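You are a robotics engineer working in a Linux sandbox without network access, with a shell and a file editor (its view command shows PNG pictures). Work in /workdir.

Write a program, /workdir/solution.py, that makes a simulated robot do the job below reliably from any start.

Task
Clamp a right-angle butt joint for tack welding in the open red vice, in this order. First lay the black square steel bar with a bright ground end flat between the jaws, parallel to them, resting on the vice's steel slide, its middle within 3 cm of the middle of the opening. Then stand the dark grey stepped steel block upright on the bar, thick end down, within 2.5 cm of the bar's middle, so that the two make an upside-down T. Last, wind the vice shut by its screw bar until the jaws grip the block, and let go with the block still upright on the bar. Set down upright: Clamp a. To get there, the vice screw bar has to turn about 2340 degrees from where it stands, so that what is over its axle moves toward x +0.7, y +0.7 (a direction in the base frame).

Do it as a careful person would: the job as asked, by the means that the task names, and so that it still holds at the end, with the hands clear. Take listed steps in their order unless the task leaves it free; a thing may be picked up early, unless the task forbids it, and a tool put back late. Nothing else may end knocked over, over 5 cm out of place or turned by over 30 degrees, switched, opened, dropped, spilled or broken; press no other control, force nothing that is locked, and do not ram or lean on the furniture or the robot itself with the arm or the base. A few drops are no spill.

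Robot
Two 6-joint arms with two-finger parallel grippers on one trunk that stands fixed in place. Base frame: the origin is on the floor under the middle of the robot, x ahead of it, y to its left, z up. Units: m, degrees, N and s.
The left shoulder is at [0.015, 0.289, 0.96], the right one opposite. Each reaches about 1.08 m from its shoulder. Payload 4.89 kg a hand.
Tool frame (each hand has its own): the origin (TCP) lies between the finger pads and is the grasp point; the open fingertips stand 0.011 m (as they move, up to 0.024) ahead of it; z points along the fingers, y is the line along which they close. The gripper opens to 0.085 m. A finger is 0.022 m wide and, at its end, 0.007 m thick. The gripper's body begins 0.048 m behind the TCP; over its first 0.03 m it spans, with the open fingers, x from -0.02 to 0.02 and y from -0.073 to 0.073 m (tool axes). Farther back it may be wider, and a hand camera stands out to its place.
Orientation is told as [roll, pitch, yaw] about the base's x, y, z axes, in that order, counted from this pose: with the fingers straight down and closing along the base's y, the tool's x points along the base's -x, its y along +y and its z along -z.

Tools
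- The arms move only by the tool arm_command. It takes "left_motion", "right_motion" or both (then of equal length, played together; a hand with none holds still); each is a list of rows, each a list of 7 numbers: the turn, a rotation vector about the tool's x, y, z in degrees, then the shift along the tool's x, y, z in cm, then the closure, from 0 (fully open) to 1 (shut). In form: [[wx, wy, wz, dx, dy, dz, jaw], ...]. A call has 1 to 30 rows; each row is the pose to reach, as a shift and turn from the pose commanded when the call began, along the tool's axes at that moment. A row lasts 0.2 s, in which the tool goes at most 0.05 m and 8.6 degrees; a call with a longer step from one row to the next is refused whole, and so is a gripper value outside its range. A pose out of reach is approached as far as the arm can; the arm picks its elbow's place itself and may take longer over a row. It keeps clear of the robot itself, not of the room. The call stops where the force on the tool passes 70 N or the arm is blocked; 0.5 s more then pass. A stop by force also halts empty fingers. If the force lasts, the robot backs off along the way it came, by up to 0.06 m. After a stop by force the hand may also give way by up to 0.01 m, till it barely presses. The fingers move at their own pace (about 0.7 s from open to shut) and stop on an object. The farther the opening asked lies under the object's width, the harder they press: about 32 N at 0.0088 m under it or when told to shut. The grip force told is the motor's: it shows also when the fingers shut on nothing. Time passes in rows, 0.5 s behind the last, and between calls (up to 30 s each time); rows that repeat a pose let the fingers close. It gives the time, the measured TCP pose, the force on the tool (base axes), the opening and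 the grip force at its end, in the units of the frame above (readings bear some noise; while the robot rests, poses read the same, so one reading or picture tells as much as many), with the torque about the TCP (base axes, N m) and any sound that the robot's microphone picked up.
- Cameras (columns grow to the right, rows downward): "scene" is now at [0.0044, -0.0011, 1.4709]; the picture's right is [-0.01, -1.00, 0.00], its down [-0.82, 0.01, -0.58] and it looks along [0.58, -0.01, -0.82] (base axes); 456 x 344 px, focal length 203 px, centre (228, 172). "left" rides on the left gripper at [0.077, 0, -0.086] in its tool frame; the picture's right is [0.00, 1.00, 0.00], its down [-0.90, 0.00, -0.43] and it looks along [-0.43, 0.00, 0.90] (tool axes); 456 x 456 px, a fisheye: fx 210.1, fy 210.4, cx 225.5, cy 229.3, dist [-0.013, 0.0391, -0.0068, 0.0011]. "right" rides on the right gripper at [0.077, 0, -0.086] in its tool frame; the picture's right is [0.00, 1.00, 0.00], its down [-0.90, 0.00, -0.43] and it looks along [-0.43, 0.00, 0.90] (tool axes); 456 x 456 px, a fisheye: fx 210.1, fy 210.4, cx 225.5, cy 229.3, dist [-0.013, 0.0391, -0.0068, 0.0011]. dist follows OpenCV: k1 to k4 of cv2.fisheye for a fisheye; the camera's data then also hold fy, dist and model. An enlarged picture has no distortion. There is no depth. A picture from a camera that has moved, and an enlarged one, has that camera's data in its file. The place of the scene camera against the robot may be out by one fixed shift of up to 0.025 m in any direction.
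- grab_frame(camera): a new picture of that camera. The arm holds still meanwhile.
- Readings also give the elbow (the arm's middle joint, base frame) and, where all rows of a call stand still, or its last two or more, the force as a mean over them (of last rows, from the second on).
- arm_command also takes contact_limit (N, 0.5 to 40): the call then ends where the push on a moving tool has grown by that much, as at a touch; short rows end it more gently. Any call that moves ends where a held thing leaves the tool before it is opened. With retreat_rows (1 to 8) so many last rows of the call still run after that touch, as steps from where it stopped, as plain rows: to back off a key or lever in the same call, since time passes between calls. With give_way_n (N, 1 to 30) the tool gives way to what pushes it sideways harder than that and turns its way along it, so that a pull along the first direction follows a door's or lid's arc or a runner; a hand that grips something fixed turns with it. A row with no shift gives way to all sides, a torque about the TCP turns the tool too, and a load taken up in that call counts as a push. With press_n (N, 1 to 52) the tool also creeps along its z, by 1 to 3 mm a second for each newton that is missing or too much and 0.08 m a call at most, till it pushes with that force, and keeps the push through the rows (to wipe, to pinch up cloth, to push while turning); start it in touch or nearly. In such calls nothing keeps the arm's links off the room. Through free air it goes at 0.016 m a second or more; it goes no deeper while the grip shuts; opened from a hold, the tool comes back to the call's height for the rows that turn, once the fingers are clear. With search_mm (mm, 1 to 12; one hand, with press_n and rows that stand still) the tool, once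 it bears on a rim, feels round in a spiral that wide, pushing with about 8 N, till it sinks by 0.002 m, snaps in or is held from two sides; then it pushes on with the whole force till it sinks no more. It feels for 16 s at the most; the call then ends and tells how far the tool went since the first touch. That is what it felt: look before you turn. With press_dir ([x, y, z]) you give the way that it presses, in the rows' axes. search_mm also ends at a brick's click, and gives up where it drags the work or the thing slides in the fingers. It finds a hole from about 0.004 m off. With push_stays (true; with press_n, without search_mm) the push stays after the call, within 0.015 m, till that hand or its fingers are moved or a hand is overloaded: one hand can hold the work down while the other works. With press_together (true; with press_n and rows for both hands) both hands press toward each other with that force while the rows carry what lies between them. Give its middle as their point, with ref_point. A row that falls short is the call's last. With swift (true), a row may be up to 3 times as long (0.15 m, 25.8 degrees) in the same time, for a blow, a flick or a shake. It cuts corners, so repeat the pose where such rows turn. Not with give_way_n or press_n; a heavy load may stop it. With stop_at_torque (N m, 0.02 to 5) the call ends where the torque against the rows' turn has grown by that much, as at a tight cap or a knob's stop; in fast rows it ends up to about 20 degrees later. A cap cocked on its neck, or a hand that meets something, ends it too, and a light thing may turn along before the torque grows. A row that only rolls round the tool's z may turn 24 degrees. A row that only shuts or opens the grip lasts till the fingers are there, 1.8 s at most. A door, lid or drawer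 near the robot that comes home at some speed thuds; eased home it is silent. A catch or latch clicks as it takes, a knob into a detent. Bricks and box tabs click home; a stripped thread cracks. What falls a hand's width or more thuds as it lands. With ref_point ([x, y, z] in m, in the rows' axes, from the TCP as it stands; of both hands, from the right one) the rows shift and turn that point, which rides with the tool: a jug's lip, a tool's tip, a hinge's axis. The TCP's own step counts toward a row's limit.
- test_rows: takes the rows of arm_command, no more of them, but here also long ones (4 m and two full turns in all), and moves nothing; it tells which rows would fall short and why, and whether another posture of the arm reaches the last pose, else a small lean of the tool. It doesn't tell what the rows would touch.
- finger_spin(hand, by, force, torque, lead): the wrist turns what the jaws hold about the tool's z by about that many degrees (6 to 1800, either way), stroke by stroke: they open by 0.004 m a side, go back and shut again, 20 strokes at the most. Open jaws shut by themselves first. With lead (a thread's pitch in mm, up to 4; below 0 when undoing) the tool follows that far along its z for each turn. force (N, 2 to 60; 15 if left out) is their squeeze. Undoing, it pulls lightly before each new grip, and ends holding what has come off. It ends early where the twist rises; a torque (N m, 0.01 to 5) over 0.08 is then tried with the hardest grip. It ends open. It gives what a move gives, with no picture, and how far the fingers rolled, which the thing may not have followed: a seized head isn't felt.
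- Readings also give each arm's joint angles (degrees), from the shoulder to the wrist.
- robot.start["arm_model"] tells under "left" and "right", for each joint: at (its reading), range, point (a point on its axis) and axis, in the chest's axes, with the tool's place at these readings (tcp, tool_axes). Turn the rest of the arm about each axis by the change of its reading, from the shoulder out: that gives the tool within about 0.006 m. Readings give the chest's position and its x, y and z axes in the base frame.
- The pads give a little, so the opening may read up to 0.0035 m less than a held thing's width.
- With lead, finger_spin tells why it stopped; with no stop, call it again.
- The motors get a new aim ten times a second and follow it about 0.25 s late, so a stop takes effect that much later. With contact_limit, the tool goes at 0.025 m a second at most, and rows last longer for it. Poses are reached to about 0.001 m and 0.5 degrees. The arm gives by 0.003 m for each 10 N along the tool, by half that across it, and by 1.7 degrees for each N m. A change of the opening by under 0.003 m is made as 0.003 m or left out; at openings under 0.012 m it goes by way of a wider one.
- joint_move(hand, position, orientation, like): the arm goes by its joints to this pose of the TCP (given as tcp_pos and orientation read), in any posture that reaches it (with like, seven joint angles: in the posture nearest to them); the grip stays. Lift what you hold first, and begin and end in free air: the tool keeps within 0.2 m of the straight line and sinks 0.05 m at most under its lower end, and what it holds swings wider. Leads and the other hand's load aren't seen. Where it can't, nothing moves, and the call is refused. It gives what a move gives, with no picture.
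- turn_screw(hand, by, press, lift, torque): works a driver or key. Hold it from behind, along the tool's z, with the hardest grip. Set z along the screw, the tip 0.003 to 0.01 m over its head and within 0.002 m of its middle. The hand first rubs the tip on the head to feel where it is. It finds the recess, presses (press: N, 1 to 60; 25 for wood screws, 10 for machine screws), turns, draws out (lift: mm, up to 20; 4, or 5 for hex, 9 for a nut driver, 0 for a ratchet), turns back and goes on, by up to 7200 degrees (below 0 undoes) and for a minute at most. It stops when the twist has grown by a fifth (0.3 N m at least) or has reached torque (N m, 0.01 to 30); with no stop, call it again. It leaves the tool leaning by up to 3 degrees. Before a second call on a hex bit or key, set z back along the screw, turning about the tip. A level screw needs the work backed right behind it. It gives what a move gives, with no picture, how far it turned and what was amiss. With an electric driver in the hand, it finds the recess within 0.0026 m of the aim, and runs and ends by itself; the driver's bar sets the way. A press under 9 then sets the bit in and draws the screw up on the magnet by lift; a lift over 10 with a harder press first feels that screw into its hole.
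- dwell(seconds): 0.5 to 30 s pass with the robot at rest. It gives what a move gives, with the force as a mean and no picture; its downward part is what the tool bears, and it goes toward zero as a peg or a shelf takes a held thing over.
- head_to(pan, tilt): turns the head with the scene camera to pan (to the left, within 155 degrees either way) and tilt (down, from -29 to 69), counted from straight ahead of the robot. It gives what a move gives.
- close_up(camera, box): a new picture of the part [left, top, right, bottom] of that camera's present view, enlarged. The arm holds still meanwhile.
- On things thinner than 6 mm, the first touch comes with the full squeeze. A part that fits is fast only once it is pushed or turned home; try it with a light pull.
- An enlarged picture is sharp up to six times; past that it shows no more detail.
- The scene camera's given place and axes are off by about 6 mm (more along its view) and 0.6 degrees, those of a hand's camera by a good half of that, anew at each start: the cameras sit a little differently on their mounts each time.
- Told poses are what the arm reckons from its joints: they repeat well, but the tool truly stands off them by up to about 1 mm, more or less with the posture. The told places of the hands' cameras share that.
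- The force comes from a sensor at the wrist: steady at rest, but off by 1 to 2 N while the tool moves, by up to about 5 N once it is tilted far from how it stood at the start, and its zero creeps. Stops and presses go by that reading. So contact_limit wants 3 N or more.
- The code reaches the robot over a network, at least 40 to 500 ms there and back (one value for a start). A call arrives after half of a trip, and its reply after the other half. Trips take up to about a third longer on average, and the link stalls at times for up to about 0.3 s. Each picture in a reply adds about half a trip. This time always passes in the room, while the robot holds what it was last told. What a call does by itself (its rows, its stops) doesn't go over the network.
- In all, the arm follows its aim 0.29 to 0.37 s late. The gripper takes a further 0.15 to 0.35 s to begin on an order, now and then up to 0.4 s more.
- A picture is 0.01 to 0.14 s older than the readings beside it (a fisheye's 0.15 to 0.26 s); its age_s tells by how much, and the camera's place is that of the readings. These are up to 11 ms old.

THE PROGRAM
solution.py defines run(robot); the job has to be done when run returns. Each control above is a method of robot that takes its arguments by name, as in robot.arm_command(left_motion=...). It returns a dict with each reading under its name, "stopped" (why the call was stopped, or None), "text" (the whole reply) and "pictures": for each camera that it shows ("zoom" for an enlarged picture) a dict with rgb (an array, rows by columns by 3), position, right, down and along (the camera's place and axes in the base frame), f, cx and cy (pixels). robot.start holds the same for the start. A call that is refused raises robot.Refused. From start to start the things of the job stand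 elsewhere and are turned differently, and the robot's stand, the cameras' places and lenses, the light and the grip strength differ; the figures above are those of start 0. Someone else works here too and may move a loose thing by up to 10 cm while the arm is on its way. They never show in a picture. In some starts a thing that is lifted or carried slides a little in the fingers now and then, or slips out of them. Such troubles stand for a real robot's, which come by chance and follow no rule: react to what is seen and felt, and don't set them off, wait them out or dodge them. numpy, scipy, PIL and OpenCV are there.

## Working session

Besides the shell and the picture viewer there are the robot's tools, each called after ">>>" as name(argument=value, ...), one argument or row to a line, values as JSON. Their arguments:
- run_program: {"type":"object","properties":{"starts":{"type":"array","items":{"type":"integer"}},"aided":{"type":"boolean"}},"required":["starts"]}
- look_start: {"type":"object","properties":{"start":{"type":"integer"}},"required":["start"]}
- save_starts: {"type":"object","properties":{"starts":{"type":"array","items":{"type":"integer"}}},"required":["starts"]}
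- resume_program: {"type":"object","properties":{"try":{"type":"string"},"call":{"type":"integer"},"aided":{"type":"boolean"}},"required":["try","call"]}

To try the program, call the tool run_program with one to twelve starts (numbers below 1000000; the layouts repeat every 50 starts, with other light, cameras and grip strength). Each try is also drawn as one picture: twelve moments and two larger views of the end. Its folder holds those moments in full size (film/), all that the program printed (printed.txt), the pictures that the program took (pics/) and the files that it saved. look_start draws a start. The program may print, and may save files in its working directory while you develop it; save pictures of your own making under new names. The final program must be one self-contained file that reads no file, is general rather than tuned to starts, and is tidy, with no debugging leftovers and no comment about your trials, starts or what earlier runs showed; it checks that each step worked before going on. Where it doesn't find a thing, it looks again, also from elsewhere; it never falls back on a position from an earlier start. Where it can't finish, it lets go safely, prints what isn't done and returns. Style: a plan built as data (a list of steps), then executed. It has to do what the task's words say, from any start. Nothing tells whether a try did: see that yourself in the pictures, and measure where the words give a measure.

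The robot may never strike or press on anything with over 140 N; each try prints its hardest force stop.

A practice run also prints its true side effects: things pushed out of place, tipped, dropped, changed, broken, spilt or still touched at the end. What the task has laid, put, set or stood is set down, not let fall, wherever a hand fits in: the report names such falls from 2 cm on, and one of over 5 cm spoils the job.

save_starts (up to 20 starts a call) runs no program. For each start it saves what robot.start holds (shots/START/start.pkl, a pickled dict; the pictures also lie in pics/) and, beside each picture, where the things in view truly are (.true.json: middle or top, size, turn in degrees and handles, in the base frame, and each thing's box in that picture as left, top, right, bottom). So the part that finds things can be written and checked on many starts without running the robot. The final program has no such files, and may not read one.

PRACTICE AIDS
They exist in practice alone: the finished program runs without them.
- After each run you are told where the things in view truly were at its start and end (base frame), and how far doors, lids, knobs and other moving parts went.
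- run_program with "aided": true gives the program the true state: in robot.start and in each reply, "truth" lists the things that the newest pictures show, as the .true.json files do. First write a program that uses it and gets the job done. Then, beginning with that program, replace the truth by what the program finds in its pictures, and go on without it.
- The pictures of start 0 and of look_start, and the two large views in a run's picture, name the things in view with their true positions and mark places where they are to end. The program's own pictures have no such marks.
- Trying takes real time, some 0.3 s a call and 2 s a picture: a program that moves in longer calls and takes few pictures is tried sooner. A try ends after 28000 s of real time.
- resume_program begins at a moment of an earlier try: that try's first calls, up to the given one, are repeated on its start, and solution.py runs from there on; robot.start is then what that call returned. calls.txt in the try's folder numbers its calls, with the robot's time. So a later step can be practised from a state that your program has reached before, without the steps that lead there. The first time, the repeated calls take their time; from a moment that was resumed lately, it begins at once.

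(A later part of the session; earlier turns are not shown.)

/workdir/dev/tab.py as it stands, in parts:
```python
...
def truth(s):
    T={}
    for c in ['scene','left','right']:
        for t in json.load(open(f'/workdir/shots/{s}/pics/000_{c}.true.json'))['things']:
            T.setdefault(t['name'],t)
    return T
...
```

```bash
cd /workdir; cat dev/gather.py; cat dev/explore4.py; cat dev/show.py dev/tab.py
```

```text
def run(robot):
    T={t['name']:t for t in robot.start['truth']}
    L=Arm(robot,'left'); Rr=Arm(robot,'right')
    piv=np.array(T['vice screw bar']['pivot']); mid=piv+0.092*a; top=at(mid,0.8445)
    pics={}; data={'pics':pics,'truth0':T}
    def snap(A,name,box):
        A.read(robot.dwell(seconds=0.5))
        r=robot.close_up(camera=A.side,box=box); p=r['pictures']['zoom']
        p.update(tcp=A.p,R=A.R,side=A.side,width=A.width,truth={t['name']:t for t in r['truth']}); pics[name]=p
        return p['truth']
    def park(A):
        s=1 if A.side=='left' else -1
        A.move([0.42,0.48*s,1.12],frame(-up,[-1,0,0]),jaw=0)
    def rep(tag,A,n):
        t={t['name']:t for t in A.last['truth']}.get(n)
        print(tag,'t',A.last['time_s'],'F',A.force,'T',A.last[A.side+'_wrist_torque'],'w',A.width,'g',A.last[A.side+'_finger_force'], 'rel',t and (np.round((np.array(t['centre'])-A.p)@A.R*1000),t['yaw'],t['tilt']))
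    park(Rr); park(L)
    r=robot.head_to(pan=0,tilt=48); pics['scene']=robot.grab_frame(camera='scene')['pictures']['scene']
    L.move(top+[-0.02,0,0.27]); snap(L,'coarse',[100,70,350,320])
    for A,hs in ((L,(-b,a,b)),(Rr,(a,b,-a))):
        for i,h in enumerate(hs):
            A.move(top+0.13*up+0.03*h,frame(-up,-h)); snap(A,f'cal_{A.side}{i}',[125,90,325,290])
        if A is L:
            for i,bb in enumerate((0.05,0.33)):
                z=unit(-up+0.36*a)
                A.move(top+0.23*up+0.10*a+bb*b,frame(z,-a)); print('survey',A.p-(top+0.23*up+0.10*a+bb*b),A.q); snap(A,f'survey{i}',[50,40,400,290])
        park(A)
    A=Rr; R=frame(-up,-b); n='ground steel billet'
    bar=np.array(T[n]['centre'])
    for i in range(4):
        A.move(at(bar,0.95),R,jaw=0); A.move(at(bar,0.87),R)
        t=snap(A,f'bar{i}',[135,110,315,290])
        if n not in t: print('bar unseen'); return pickle.dump(data,open('data.pkl','wb'))
        new=np.array(t[n]['centre'])
        if np.linalg.norm(new-bar)<0.003: break
        print('MOVED',bar,t[n]); bar=new; y=np.radians(t[n]['yaw']+90); R=frame(-up,-np.array([np.cos(y),np.sin(y),0]))
    A.move(at(bar,0.80),R,jaw=J(0.055)); A.move(at(bar,0.753-0.012+0.0233),R,step=0.01)
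    A.move(A.p,R,jaw=1); rep('grip',A,n)
    A.move(at(bar,0.80),R,step=0.01); rep('lift',A,n); snap(A,'barheld',[125,150,325,350])
    A.move(at(bar,0.915),R,step=0.02); rep('high',A,n); R=frame(-up,-b); A.move(at(mid,0.915),R,step=0.025); rep('over',A,n)
    A.move(at(mid,0.842),R,step=0.01); rep('low',A,n)
    A.move(at(mid,0.825),R,step=0.001,contact_limit=5); rep('down',A,n)
    A.move(A.p,R,jaw=J(0.039)); rep('open',A,n)
    A.move(at(mid,0.88),R,step=0.01); A.move(at(mid,0.95),R,jaw=0); snap(A,'laid0',[135,110,315,290])
    R=frame(-up,-a); A.move(at(mid,0.95),R); snap(A,'laid1',[135,110,315,290])
    A.move(at(mid,0.87),R,jaw=1); A.move(at(mid,0.845),R,step=0.01); A.move(at(mid,0.83),R,step=0.001,contact_limit=4)
    A.play([(A.p,R,1)]*5+[(A.p-a*0.001*i,R,1) for i in range(1,22)],press_n=12)
    A.move(at(A.p,0.87),R,step=0.01); A.move(at(mid,0.95),R,jaw=0); snap(A,'drawn1',[135,110,315,290])
    A.move(at(mid,0.95),frame(-up,-b)); snap(A,'drawn0',[135,110,315,290]); rep('drawn',A,n)
    park(A)
    A=L; n='spare clamp jaw'; t=T
    for i in range(4):
        k=np.array(t[n]['centre']); y=np.radians(t[n]['yaw']); x=np.array([np.cos(y),np.sin(y),0]); x*=np.sign(x@a); R=frame(-up,-x)
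        A.move(at(k,0.98),R,jaw=0); A.move(at(k,0.88),R)
        t=snap(A,f'block{i}',[135,110,315,290])
        if n not in t: print('block unseen'); return pickle.dump(data,open('data.pkl','wb'))
        if np.linalg.norm(np.array(t[n]['centre'])-k)<0.003: break
        print('MOVED',k,t[n])
    A.move(at(k,0.85),R,jaw=J(0.06)); A.move(at(k,0.72+0.058),R,step=0.02); A.move(A.p,R,jaw=1); rep('grip',A,n)
    A.move(at(k,0.80),R,step=0.01); rep('lift',A,n); snap(A,'blockheld',[125,150,325,350])
    goal=piv+0.077*a
    A.move(at(k,0.93),R,step=0.02); rep('high',A,n); R=frame(-up,-a); A.move(at(goal,0.93),R,step=0.025,turn=5); rep('over',A,n)
    A.move(at(goal,0.886),R,step=0.01); A.move(at(goal,0.866),R,step=0.001,contact_limit=5); rep('down',A,n)
    A.move(A.p,R,jaw=J(0.06)); rep('open',A,n)
    A.move(at(goal,0.99),R,step=0.02); A.move(at(goal-0.03*a,0.99),R,jaw=0); snap(A,'stood1',[135,120,315,300])
    A.move(at(goal,0.99),frame(-up,-b)); snap(A,'stood0',[135,120,315,300])
    pickle.dump(data,open('data.pkl','wb'))
def run(robot):
    T={t['name']:t for t in robot.start['truth']}
    L=Arm(robot,'left'); Rr=Arm(robot,'right')
    a=unit([1,-1,0]); b=unit([1,1,0]); up=np.array([0,0,1.])
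    piv=np.array(T['vice screw bar']['pivot']); mid=piv+0.091*a
    pics={}
    def J(w): return 1-w/0.085
    def at(p,z): return np.array([p[0],p[1],z])
    def state(tag,r=None,A=None):
        r=robot.grab_frame(camera='scene'); t={t['name']:t for t in r['truth']}
        s=tag
        for n in ('ground steel billet','spare clamp jaw'):
            if n in t: c=np.array(t[n]['centre']); s+=' | %s a %.1f b %.1f z %.1f yaw %s tilt %s'%(n[:6],(c-piv)@a*1000,(c-piv)@b*1000,c[2]*1000,t[n]['yaw'],t[n]['tilt'])
        if 'vice screw bar' in t: s+=' scr %s'%t['vice screw bar']['now']
        if A: s+=' F %s w %s z %.4f g %s'%(A.force,A.width,A.p[2],A.last[A.side+'_finger_force'])
        print(s)
    bar=np.array(T['ground steel billet']['centre']); R=frame(-up,-b)
    A=Rr
    A.move(at(bar,0.92),R,jaw=J(0.055)); A.move(at(bar,0.80),R); A.move(at(bar,0.753-0.012+0.0233),R,step=0.01); state('pre',A=A)
    A.move(A.p,R,jaw=1); state('grip',A=A)
    A.move(at(bar,0.80),R,step=0.01); state('lift',A=A)
    A.move(at(bar,0.915),R,step=0.02); A.move(at(mid,0.915),R,step=0.025); state('over',A=A)
    A.move(at(mid,0.842),R,step=0.01); state('low',A=A)
    A.move(at(mid,0.825),R,step=0.001,contact_limit=5); state('down',A=A)
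    A.move(A.p,R,jaw=J(0.039)); state('open',A=A)
    A.move(at(mid,0.88),R,step=0.01); A.move(at(mid,0.98),R); state('up',A=A)
    A.move([0.5,-0.35,1.05],frame(-up,[-1,0,0]),jaw=0)
    A=L
    k=np.array(T['spare clamp jaw']['centre']); y=np.radians(T['spare clamp jaw']['yaw']); x=np.array([np.cos(y),np.sin(y),0]); x*=np.sign(x@a)
    R=frame(-up,-x)
    A.move(at(k,0.92),R,jaw=J(0.065)); A.move(at(k,0.72+0.058),R,step=0.02); A.move(A.p,R,jaw=1); state('grip',A=A)
    A.move(at(k,0.80),R,step=0.01); state('lift',A=A)
    A.move(at(k,0.93),R,step=0.02); R=frame(-up,-a); A.move(at(mid,0.93),R,step=0.025,turn=5); state('over',A=A)
    A.move(at(mid,0.886),R,step=0.01); A.move(at(mid,0.866),R,step=0.001,contact_limit=5); state('down',A=A)
    A.move(A.p,R,jaw=J(0.06)); state('open',A=A)
    A.move(at(mid,1.0),R,step=0.02); state('up',A=A)
    pics['placed']=robot.close_up(camera='left',box=[125,100,325,300])['pictures']['zoom']
    c=piv-0.010*a
    A.move(c-0.08*a+[0,0,0.2],R,jaw=1)
    t,yw=np.radians([22,22]); z=(a*np.cos(yw)-b*np.sin(yw))*np.cos(t)-up*np.sin(t); R=frame(z,-a)
    def pose(f,back=0):
        return c-back*a-0.024*z+0.056*(up*np.cos(np.radians(f))+b*np.sin(np.radians(f)))+a*0.006*max(0,f-10)/360
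    A.move(pose(-30,0.05),R); print(A.p-pose(-30,0.05),A.q)
    print(robot.test_rows(left_motion=A.rows([(pose(f),R,1) for f in range(-30,330,15)]))['text'])
    pics['front']=robot.grab_frame(camera='left')['pictures']['left']
    A.move(pose(-30),R,step=0.005,contact_limit=8); state('in',A=A)
    f=-30
    while f<2500:
        st=5 if f<2250 else 2
        r=A.play([(pose(f+st*i),R,1) for i in range(1,19)],contact_limit=15); f+=st*18
        d=A.p+0.024*z-c; ff=np.degrees(np.arctan2(d@b,d@up)); tg=b*np.cos(np.radians(ff))-up*np.sin(np.radians(ff))
        print(f,round(ff),'Ft %.1f'%(A.force@tg),A.force,r['time_s'],[t['now'] for t in r['truth'] if 'vice' in t['name']])
        if f%360==330: state('turn',A=A)
        if r['stopped']: break
    state('end',A=A)
    pics['tight']=robot.grab_frame(camera='left')['pictures']['left']
    A.move(A.p-tg*0.008,R,step=0.004); A.move(A.p-0.06*a,R,step=0.02); A.move(c-0.08*a+[0,0,0.25],frame(-up,-a)); A.move(at(mid,1.0),jaw=0); state('done',A=A)
    pics['done']=robot.close_up(camera='left',box=[125,100,325,300])['pictures']['zoom']
    pickle.dump(pics,open('pics.pkl','wb'))
import pickle,sys,cv2,numpy as np
P=pickle.load(open(sys.argv[1],'rb')); names=sys.argv[3:] or list(P)
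ims=[]
for n in names:
    im=P[n]['rgb']; print(n,im.shape,P[n]['f'],P[n]['position'])
    s=600/max(im.shape[:2]); im=cv2.resize(im,None,fx=s,fy=s,interpolation=cv2.INTER_CUBIC)
    c=np.zeros((600,600,3),np.uint8); c[:im.shape[0],:im.shape[1]]=im[:600,:600]
    cv2.putText(c,n,(5,20),0,0.7,(255,255,0),2); ims.append(c)
while len(ims)%3: ims.append(ims[0]*0)
cv2.imwrite(sys.argv[2],np.vstack([np.hstack(ims[i:i+3]) for i in range(0,len(ims),3)])[:,:,::-1])
import pickle, json, glob, numpy as np
def truth(s):
    T={}
    for c in ['scene','left','right']:
        for t in json.load(open(f'/workdir/shots/{s}/pics/000_{c}.true.json'))['things']:
            T.setdefault(t['name'],t)
    return T
if __name__=='__main__':
  for s in range(40):
    d=pickle.load(open(f'/workdir/shots/{s}/start.pkl','rb'))
    T=truth(s)
    b=T.get('ground steel billet'); k=T.get('spare clamp jaw'); j=T.get('vice jaw'); v=T.get('vice screw bar')
    print(s,'bar',b['centre'],b['size'],b['yaw'],'| blk',k['centre'],k['size'],k['yaw'],k['tilt'])
    print('    jaw',j['centre'],j['axis'],j['now'],j['shut_open'],'| scr',v['centre'],v['handles'],v['pivot'],v['now'], '| L',d['left_tcp_pos'],'R',d['right_tcp_pos'],d['head pan, tilt'], [n for n in T if n not in('ground steel billet','spare clamp jaw','vice jaw','vice screw bar')])
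```

```bash
cd /workdir; cat > dev/show2.py <<'E'
import pickle,sys,cv2,numpy as np
D=pickle.load(open(sys.argv[1],'rb')); P=D['pics'] if 'pics' in D else D; names=sys.argv[3:] or list(P)
ims=[];S=456
for n in names:
    im=P[n]['rgb']
    s=S/max(im.shape[:2]); im=cv2.resize(im,None,fx=s,fy=s,interpolation=cv2.INTER_CUBIC)
    c=np.zeros((S,S,3),np.uint8); c[:im.shape[0],:im.shape[1]]=im[:S,:S]
    cv2.putText(c,n,(5,20),0,0.6,(255,255,0),2); ims.append(c)
W=4
while len(ims)%W: ims.append(ims[0]*0)
cv2.imwrite(sys.argv[2],np.vstack([np.hstack(ims[i:i+W]) for i in range(0,len(ims),W)])[:,:,::-1])
E
python dev/show2.py runs/009_start3/data.pkl dev/m1.png scene coarse cal_left0 cal_left1 cal_left2 cal_right0 cal_right1 cal_right2 survey0 survey1 bar0 barheld; python dev/show2.py runs/009_start3/data.pkl dev/m2.png laid0 laid1 drawn0 drawn1 block0 blockheld stood0 stood1
```

```text
(no output)
```

View /workdir/dev/m1.png

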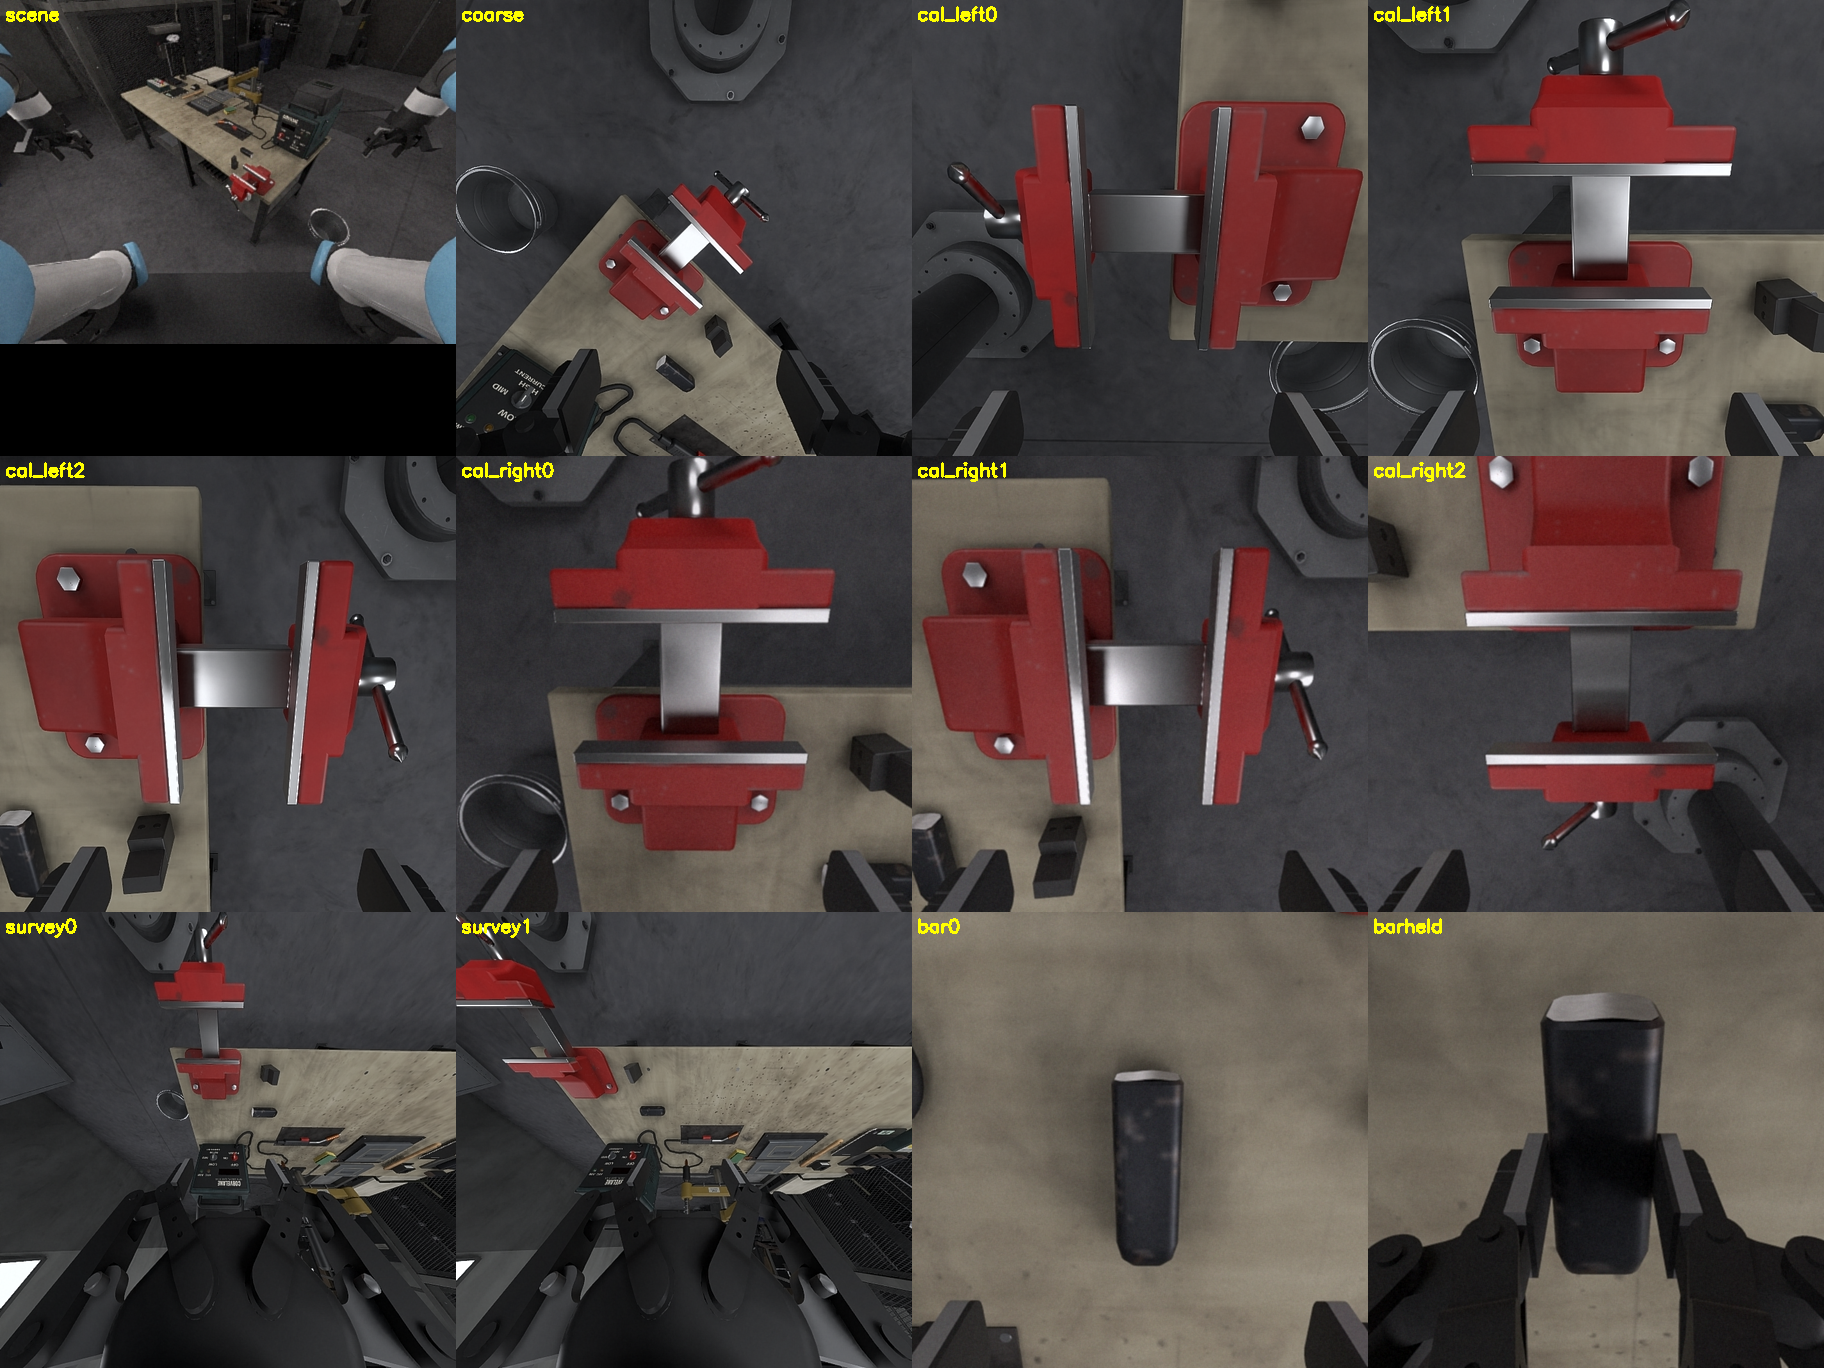

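View /workdir/dev/m2.png

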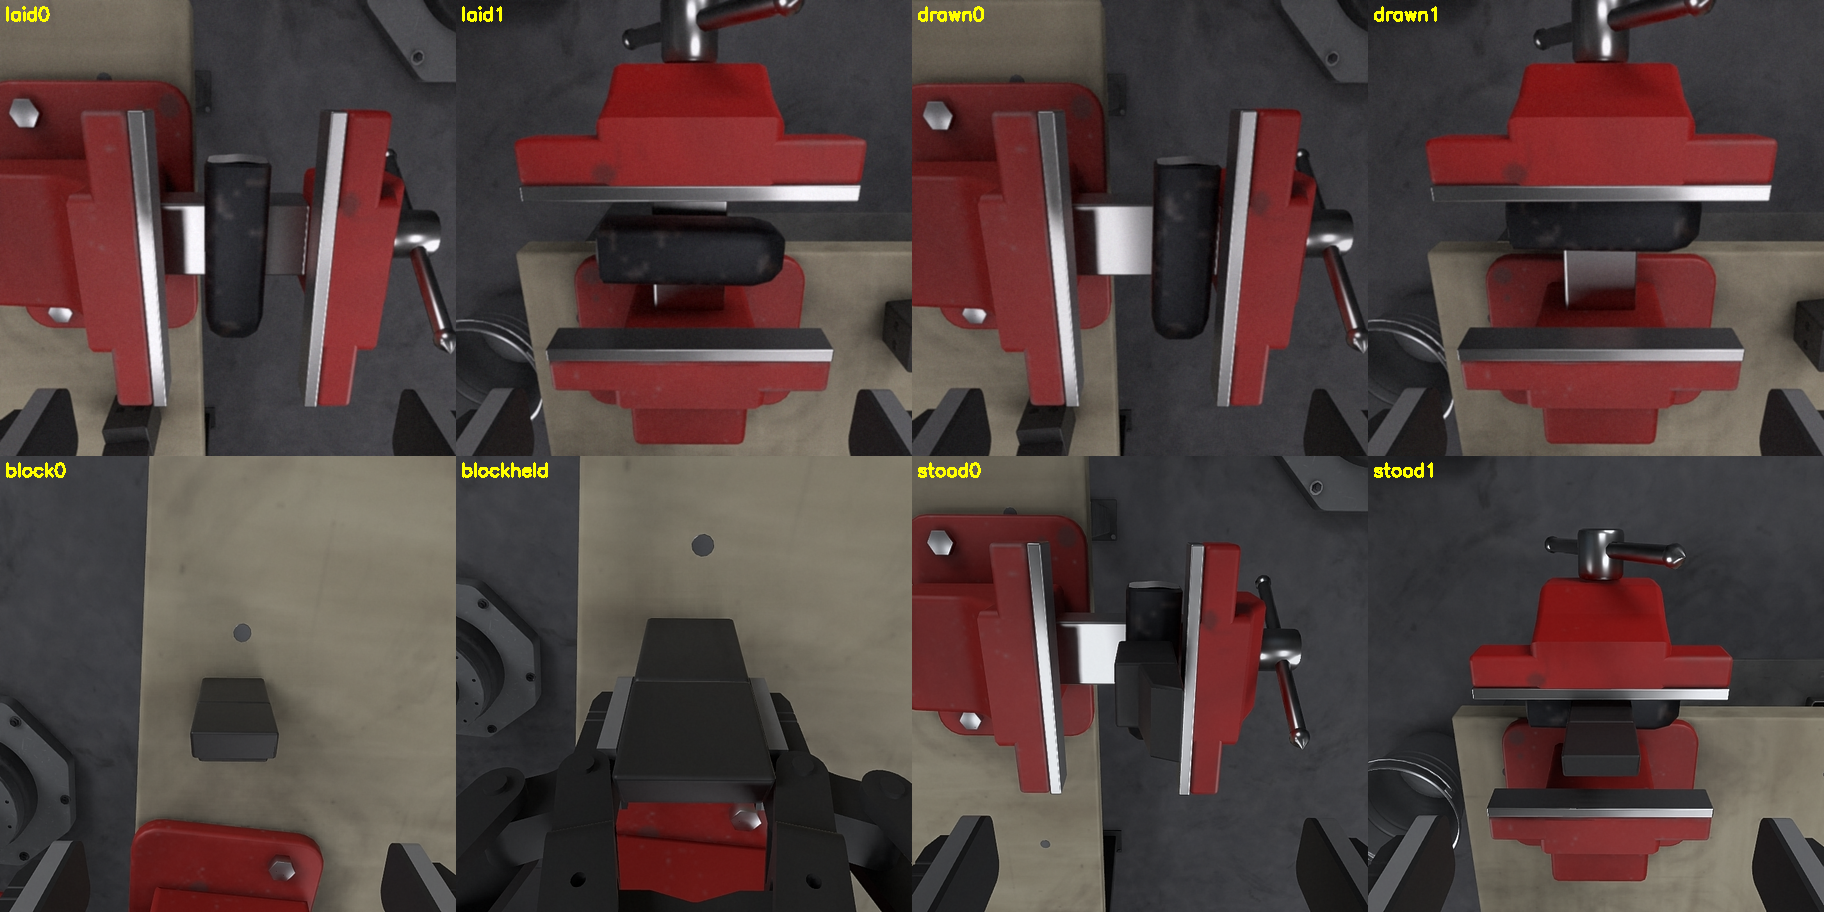

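```bash
cd /workdir; cat > dev/show3.py <<'E'
import pickle,sys,cv2,numpy as np
out=sys.argv[1]; files=sys.argv[2].split(','); names=sys.argv[3:]
rows=[];S=int(1860/len(files)) if len(files)>4 else 456
Ps=[pickle.load(open(f'/workdir/runs/{f}/data.pkl','rb'))['pics'] for f in files]
for n in names:
    ims=[]
    for f,P in zip(files,Ps):
        c=np.zeros((S,S,3),np.uint8)
        if n in P:
            im=P[n]['rgb']; s=S/max(im.shape[:2]); im=cv2.resize(im,None,fx=s,fy=s,interpolation=cv2.INTER_AREA)
            c[:im.shape[0],:im.shape[1]]=im[:S,:S]
        cv2.putText(c,f[-7:]+' '+n,(5,15),0,0.45,(255,255,0),1); ims.append(c)
    rows.append(np.hstack(ims))
cv2.imwrite(out,np.vstack(rows)[:,:,::-1])
E
python dev/show3.py dev/m1.png 009_start9,009_start14,009_start15,009_start20,009_start21 coarse cal_left0 cal_right0 survey1; python dev/show3.py dev/m2.png 009_start9,009_start14,009_start15,009_start20,009_start21 bar0 drawn0 block0 stood0
```

```text
(no output)
```

View /workdir/dev/m1.png

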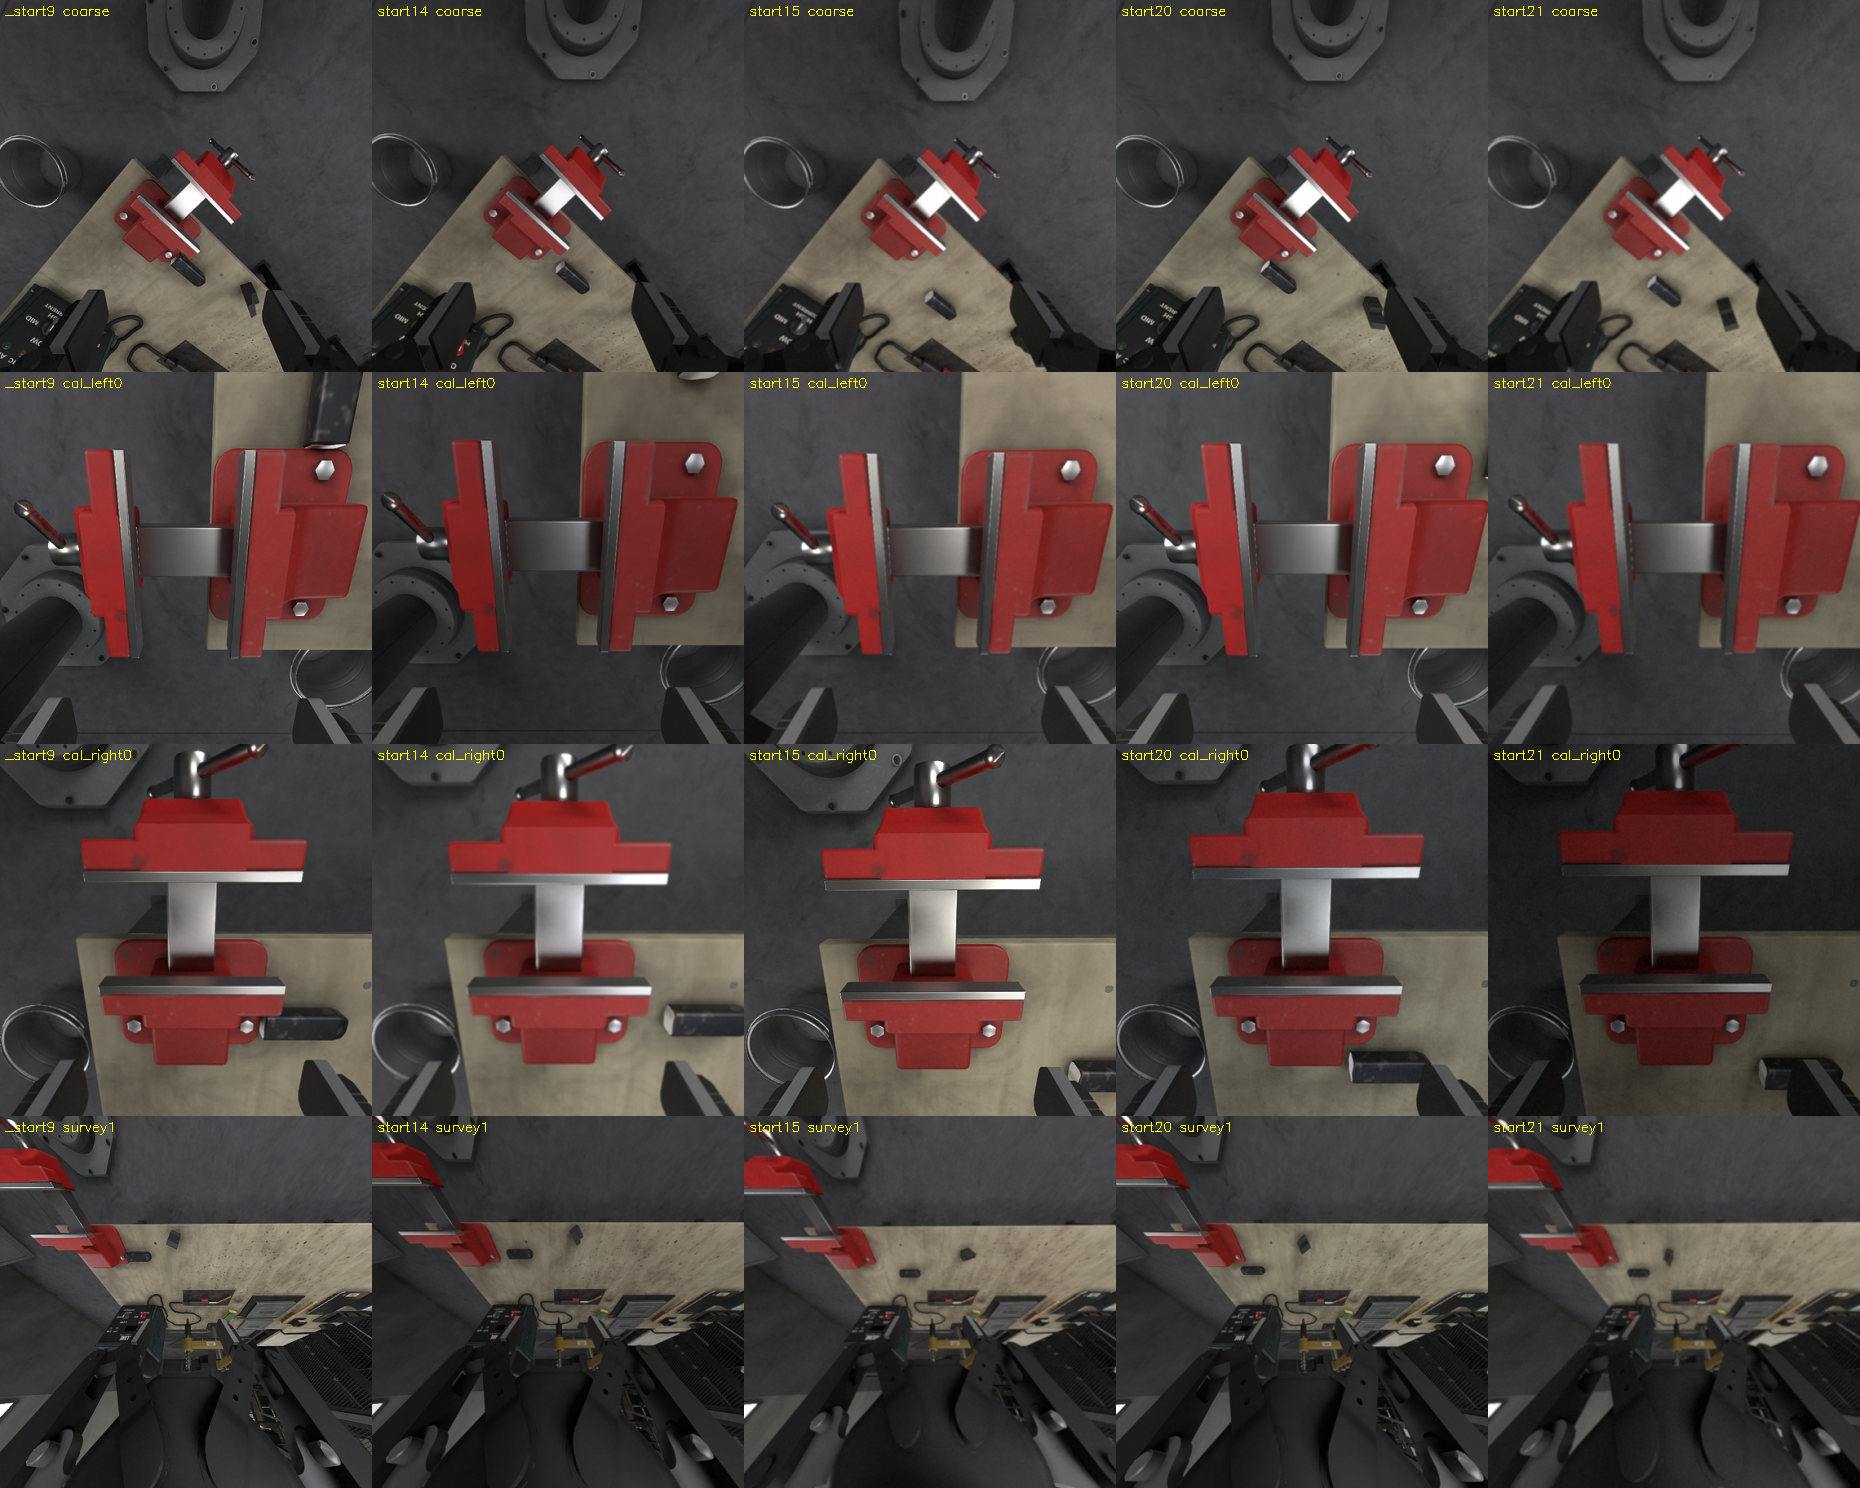

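View /workdir/dev/m2.png

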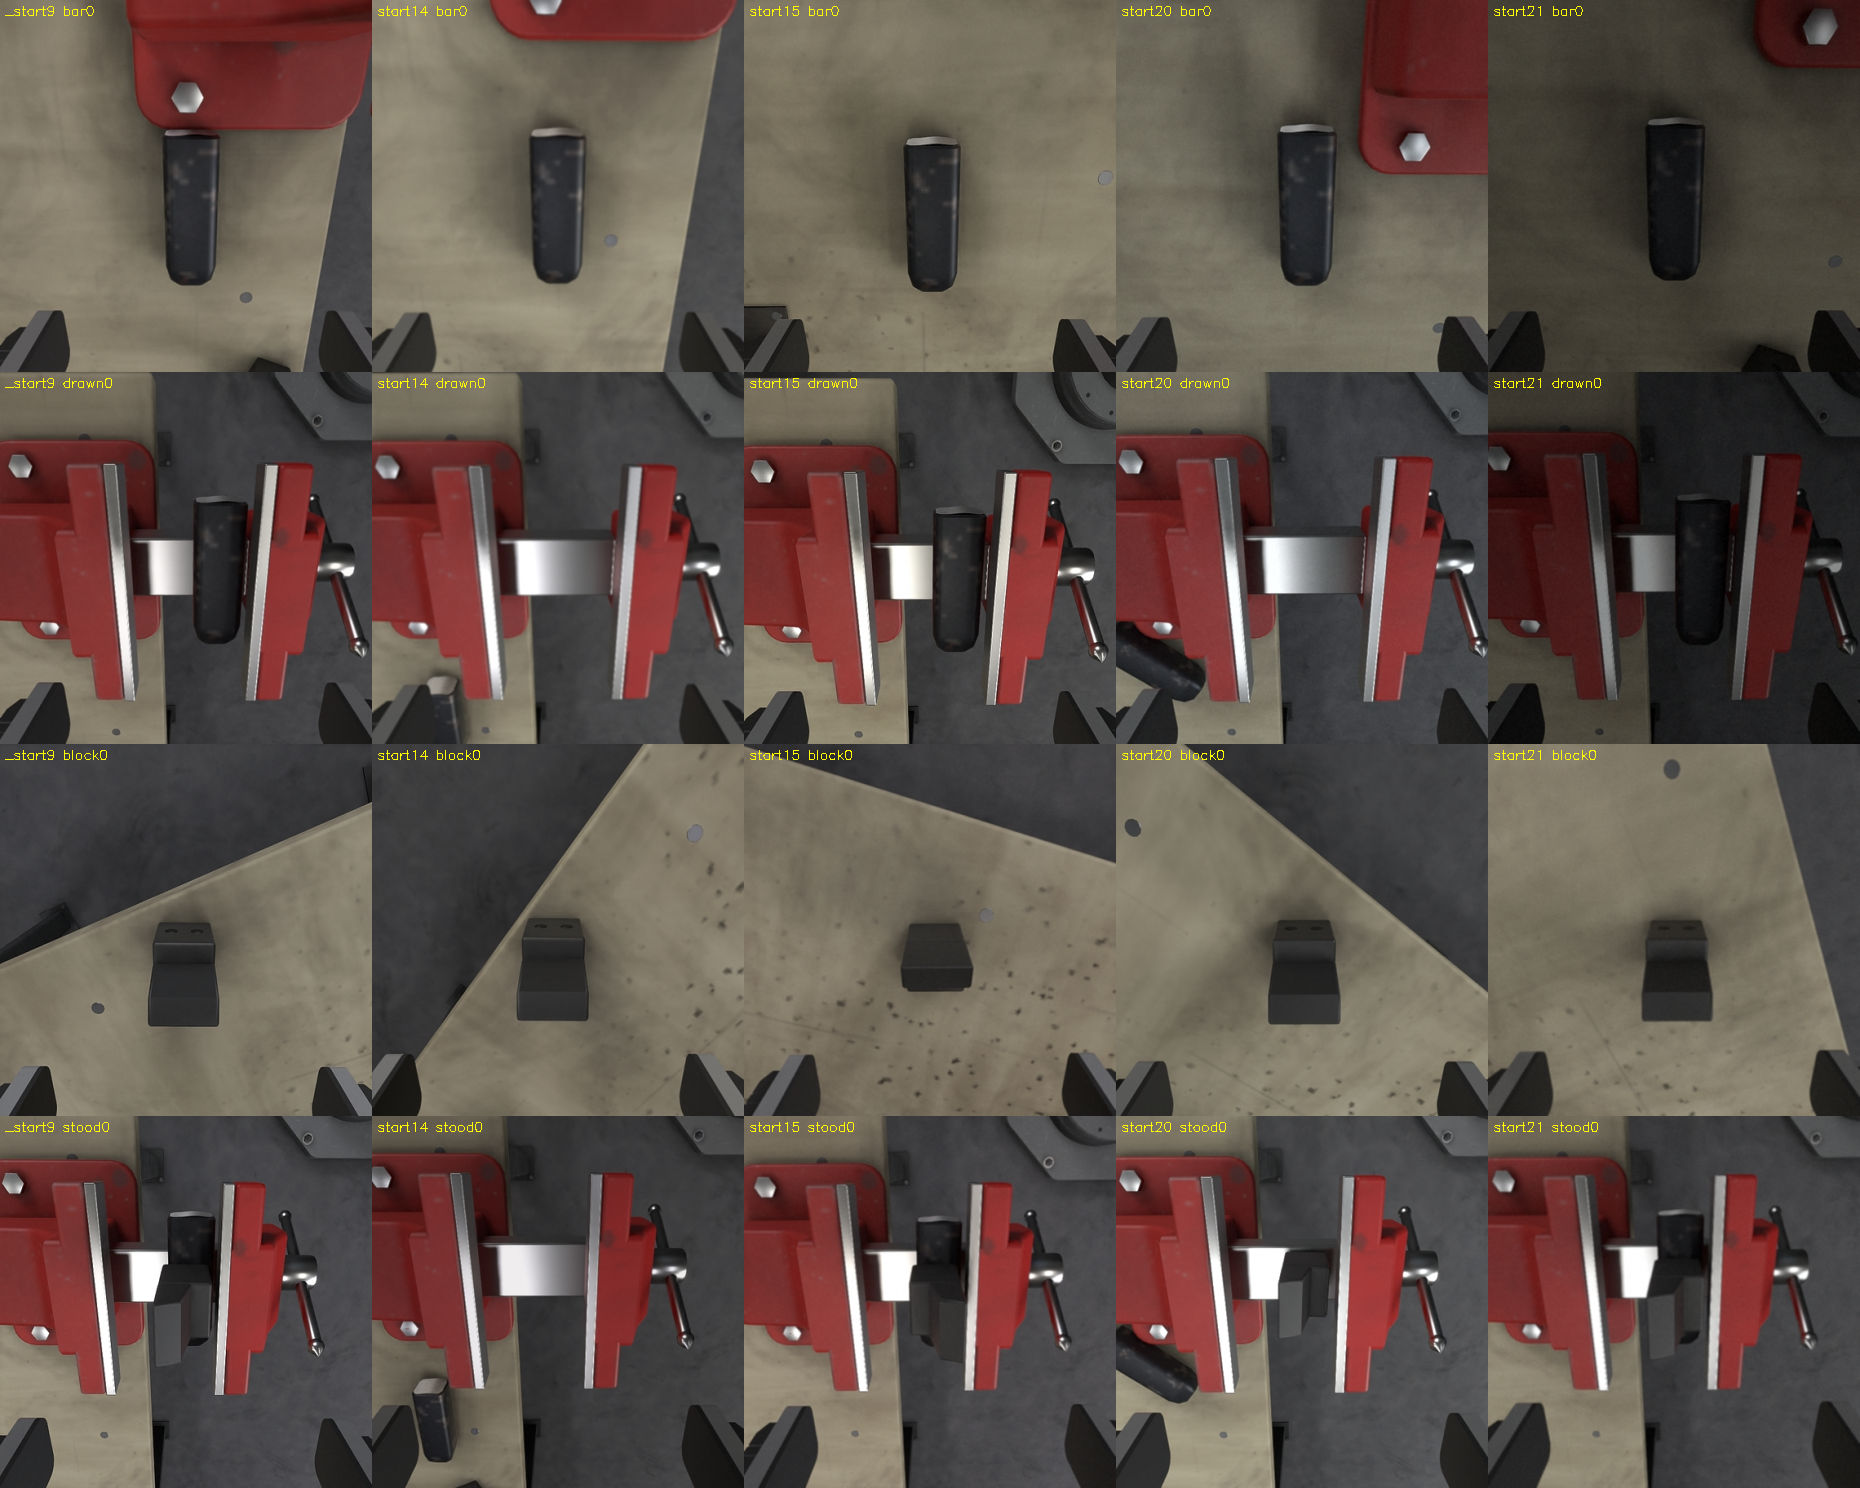

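```bash
cd /workdir; ls runs/009_start3 runs/009_start3/pics | head -30; cat runs/009_start3/pics/$(ls runs/009_start3/pics | grep json | sed -n 3p) | head -c 900; echo; python - <<'E'
import pickle,numpy as np
D=pickle.load(open('runs/009_start3/data.pkl','rb'))
for n in ['coarse','cal_left0','survey0','bar0','stood0']:
    p=D['pics'][n]; print(n,p['rgb'].shape,{k:p[k] for k in ('f','cx','cy')}, [k for k in p])
for t in D['truth0'].values(): print(t)
import sys; sys.path.insert(0,'dev')
from tab import truth
a=np.array([1,-1,0])/2**.5;b=np.array([1,1,0])/2**.5
for s in range(40):
    T=truth(s); piv=np.array(T['vice screw bar']['pivot']); o=piv+0.127*a
    B=np.array(T['ground steel billet']['centre']);K=np.array(T['spare clamp jaw']['centre'])
    print(s,'vice',np.round(o[:2],2),'bar',np.round([(B-o)@a*1e3,(B-o)@b*1e3]),np.round(B[:2],2),'blk',np.round([(K-o)@a*1e3,(K-o)@b*1e3]),np.round(K[:2],2),round(T['spare clamp jaw']['yaw']+45))
E
```

```text
runs/009_start3:
calls.txt
data.pkl
film
film.png
pics
printed.txt
solution.py

runs/009_start3/pics:
000_left.json
000_left.png
000_right.json
000_right.png
000_scene.json
000_scene.png
005_scene.json
005_scene.png
009_zoom.json
009_zoom.png
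013_zoom.json
013_zoom.png
016_zoom.json
016_zoom.png
020_zoom.json
020_zoom.png
024_zoom.json
024_zoom.png
027_zoom.json
027_zoom.png
{"position": [0.0062, -0.0242, 1.4766], "right": [-0.2548, -0.967, 0.0], "down": [-0.7529, 0.1984, -0.6276], "along": [0.6069, -0.1599, -0.7786], "f": 170.5, "cx": 228.0, "cy": 172.0, "age_s": 0.014}
coarse (456, 456, 3) {'f': 265.0, 'cx': 229.0, 'cy': 303.1} ['position', 'right', 'down', 'along', 'f', 'cx', 'cy', 'age_s', 'rgb', 'tcp', 'R', 'side', 'width', 'truth']
cal_left0 (456, 456, 3) {'f': 371.8, 'cx': 229.2, 'cy': 326.4} ['position', 'right', 'down', 'along', 'f', 'cx', 'cy', 'age_s', 'rgb', 'tcp', 'R', 'side', 'width', 'truth']
survey0 (456, 456, 3) {'f': 106.3, 'cx': 227.8, 'cy': 227.8} ['position', 'right', 'down', 'along', 'f', 'cx', 'cy', 'age_s', 'rgb', 'tcp', 'R', 'side', 'width', 'truth']
bar0 (456, 456, 3) {'f': 440.9, 'cx': 229.3, 'cy': 308.8} ['position', 'right', 'down', 'along', 'f', 'cx', 'cy', 'age_s', 'rgb', 'tcp', 'R', 'side', 'width', 'truth']
stood0 (456, 456, 3) {'f': 450.3, 'cx': 229.3, 'cy': 281.9} ['position', 'right', 'down', 'along', 'f', 'cx', 'cy', 'age_s', 'rgb', 'tcp', 'R', 'side', 'width', 'truth']
{'name': 'ground steel billet', 'centre': [0.868, -0.121, 0.736], 'size': [0.033, 0.099, 0.033], 'yaw': -45.0, 'tilt': 0, 'foot_top_z': [0.72, 0.753]}
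{'name': 'vice jaw', 'centre': [0.544, -0.077, 0.79], 'moves': 'slides', 'axis': [-0.71, 0.71, 0.0], 'now': 0.07, 'shut_open': [0.0, 0.08]}
{'name': 'spare clamp jaw', 'centre': [0.745, -0.04, 0.763], 'size': [0.032, 0.036, 0.087], 'yaw': -128.0, 'tilt': 0, 'foot_top_z': [0.72, 0.807]}
{'name': 'vice screw bar', 'centre': [0.491, -0.025, 0.766], 'handles': [[0.49, -0.023, 0.766]], 'moves': 'turns', 'axis': [0.71, -0.71, 0.0], 'pivot': [0.503, -0.036, 0.766], 'now': 4200.0, 'shut_open': [0.0, 200.0]}
0 vice [ 0.59 -0.05] bar [308.  25.] [ 0.83 -0.26] blk [ 26. 259.] [0.79 0.11] -31
1 vice [ 0.56 -0.09] bar [239.  63.] [ 0.77 -0.22] blk [ 83. 278.] [0.81 0.05] 117
2 vice [ 0.56 -0.09] bar [237. 257.] [ 0.91 -0.08] blk [ 96. 329.] [0.86 0.07] 139
3 vice [ 0.59 -0.13] bar [191. 198.] [ 0.87 -0.12] blk [ 47. 168.] [ 0.74 -0.04] -83
4 vice [ 0.56 -0.16] bar [263. 231.] [ 0.91 -0.18] blk [ 63. 322.] [0.83 0.02] -42
5 vice [ 0.56 -0.16] bar [238. 361.] [ 0.98 -0.07] blk [ 15. 380.] [0.84 0.1 ] 88
6 vice [ 0.63 -0.16] bar [311.   9.] [ 0.85 -0.37] blk [122. 310.] [ 0.93 -0.03] -131
7 vice [ 0.59 -0.13] bar [214.  27.] [ 0.76 -0.26] blk [ 45. 463.] [0.95 0.17] 159
8 vice [ 0.66 -0.13] bar [116. 268.] [ 0.93 -0.02] blk [123. 117.] [ 0.83 -0.13] -14
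9 vice [ 0.56 -0.09] bar [ 90. 135.] [ 0.72 -0.06] blk [ 26. 291.] [0.78 0.1 ] 157
10 vice [ 0.52 -0.13] bar [207. 133.] [ 0.76 -0.18] blk [ 24. 164.] [ 0.66 -0.03] -120
11 vice [ 0.56 -0.09] bar [163. 372.] [0.94 0.06] blk [ 96. 313.] [0.85 0.06] 75
12 vice [ 0.63 -0.09] bar [128. 236.] [ 0.88 -0.01] blk [133. 441.] [1.03 0.13] 54
13 vice [ 0.59 -0.13] bar [213. 267.] [ 0.93 -0.09] blk [ 19. 421.] [0.9  0.16] 17
14 vice [ 0.59 -0.13] bar [ 86. 182.] [ 0.78 -0.06] blk [ 19. 397.] [0.89 0.14] 127
15 vice [ 0.52 -0.13] bar [162. 233.] [ 0.8  -0.08] blk [ 77. 476.] [0.91 0.16] 16
16 vice [ 0.59 -0.13] bar [175.  91.] [ 0.78 -0.18] blk [ 46. 488.] [0.97 0.19] -41
17 vice [ 0.59 -0.13] bar [171.  28.] [ 0.73 -0.23] blk [ 22. 373.] [0.87 0.12] 23
18 vice [ 0.66 -0.13] bar [113. 189.] [ 0.88 -0.07] blk [ 25. 476.] [1.02 0.19] 194
19 vice [ 0.56 -0.09] bar [229. -42.] [ 0.69 -0.28] blk [ 44. 170.] [ 0.71 -0.  ] -96
20 vice [ 0.59 -0.13] bar [153. 106.] [ 0.78 -0.16] blk [ 42. 336.] [0.86 0.08] 217
21 vice [ 0.59 -0.13] bar [164. 162.] [ 0.82 -0.13] blk [ 84. 306.] [0.87 0.03] -113
22 vice [ 0.59 -0.13] bar [ 68. 320.] [0.87 0.05] blk [121. 309.] [0.9  0.01] 200
23 vice [ 0.59 -0.13] bar [155. 432.] [1.01 0.07] blk [ 11. 400.] [0.88 0.15] 187
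24 vice [ 0.59 -0.2 ] bar [138. 298.] [ 0.9  -0.08] blk [ 66. 439.] [0.95 0.07] -102
25 vice [ 0.56 -0.09] bar [208. 260.] [ 0.89 -0.05] blk [ 73. 168.] [ 0.73 -0.02] 144
26 vice [ 0.59 -0.05] bar [251. 229.] [ 0.93 -0.07] blk [ 48. 342.] [0.87 0.15] 62
27 vice [ 0.56 -0.09] bar [262.  33.] [ 0.76 -0.25] blk [118. 434.] [0.95 0.13] 122
28 vice [ 0.63 -0.09] bar [151. -52.] [ 0.7  -0.23] blk [ 91. 187.] [ 0.82 -0.02] -19
29 vice [ 0.63 -0.09] bar [178.  70.] [ 0.8  -0.17] blk [ 58. 465.] [1.  0.2] -78
30 vice [ 0.59 -0.13] bar [208. 321.] [ 0.97 -0.05] blk [ 20. 272.] [0.8  0.05] 3
31 vice [ 0.59 -0.13] bar [118. 335.] [0.91 0.03] blk [ 22. 301.] [0.82 0.07] 133
32 vice [ 0.56 -0.16] bar [ 15. 349.] [0.81 0.08] blk [ 10. 215.] [ 0.72 -0.02] 112
33 vice [ 0.56 -0.16] bar [ 87. 377.] [0.88 0.04] blk [ 31. 170.] [ 0.7  -0.06] -27
34 vice [ 0.59 -0.13] bar [159. 397.] [0.99 0.04] blk [ 19. 407.] [0.89 0.15] -113
35 vice [ 0.59 -0.13] bar [  9. 389.] [0.87 0.14] blk [ 61. 467.] [0.97 0.16] 159
36 vice [ 0.63 -0.16] bar [236.  30.] [ 0.82 -0.31] blk [115. 283.] [ 0.91 -0.04] 112
37 vice [ 0.56 -0.16] bar [223.  28.] [ 0.73 -0.3 ] blk [ 45. 469.] [0.92 0.14] 129
38 vice [ 0.56 -0.16] bar [149. -28.] [ 0.64 -0.29] blk [112. 144.] [ 0.74 -0.14] 65
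39 vice [ 0.59 -0.13] bar [146.  99.] [ 0.77 -0.16] blk [ 54. 419.] [0.93 0.13] 176
```

```bash
cd /workdir; python dev/show2.py runs/004_start0/explore1.pkl dev/m1.png; python - <<'E'
import pickle,numpy as np
print(list(pickle.load(open('/workdir/runs/004_start0/explore1.pkl','rb'))),list(pickle.load(open('/workdir/runs/005_start0/explore2.pkl','rb'))))
E
```

```text
['top', 'top_z0', 'top_z1', 'top2', 'top2_z0', 'top2_z1', 'front', 'front_z0', 'blk-76', 'blk-76_z0', 'blk-31', 'blk-31_z0', 'blk14', 'blk14_z0', 'bar', 'bar_z0'] ['side', 'side_z0', 'side_z1', 'side2', 'side2_z0', 'side2_z1']
```

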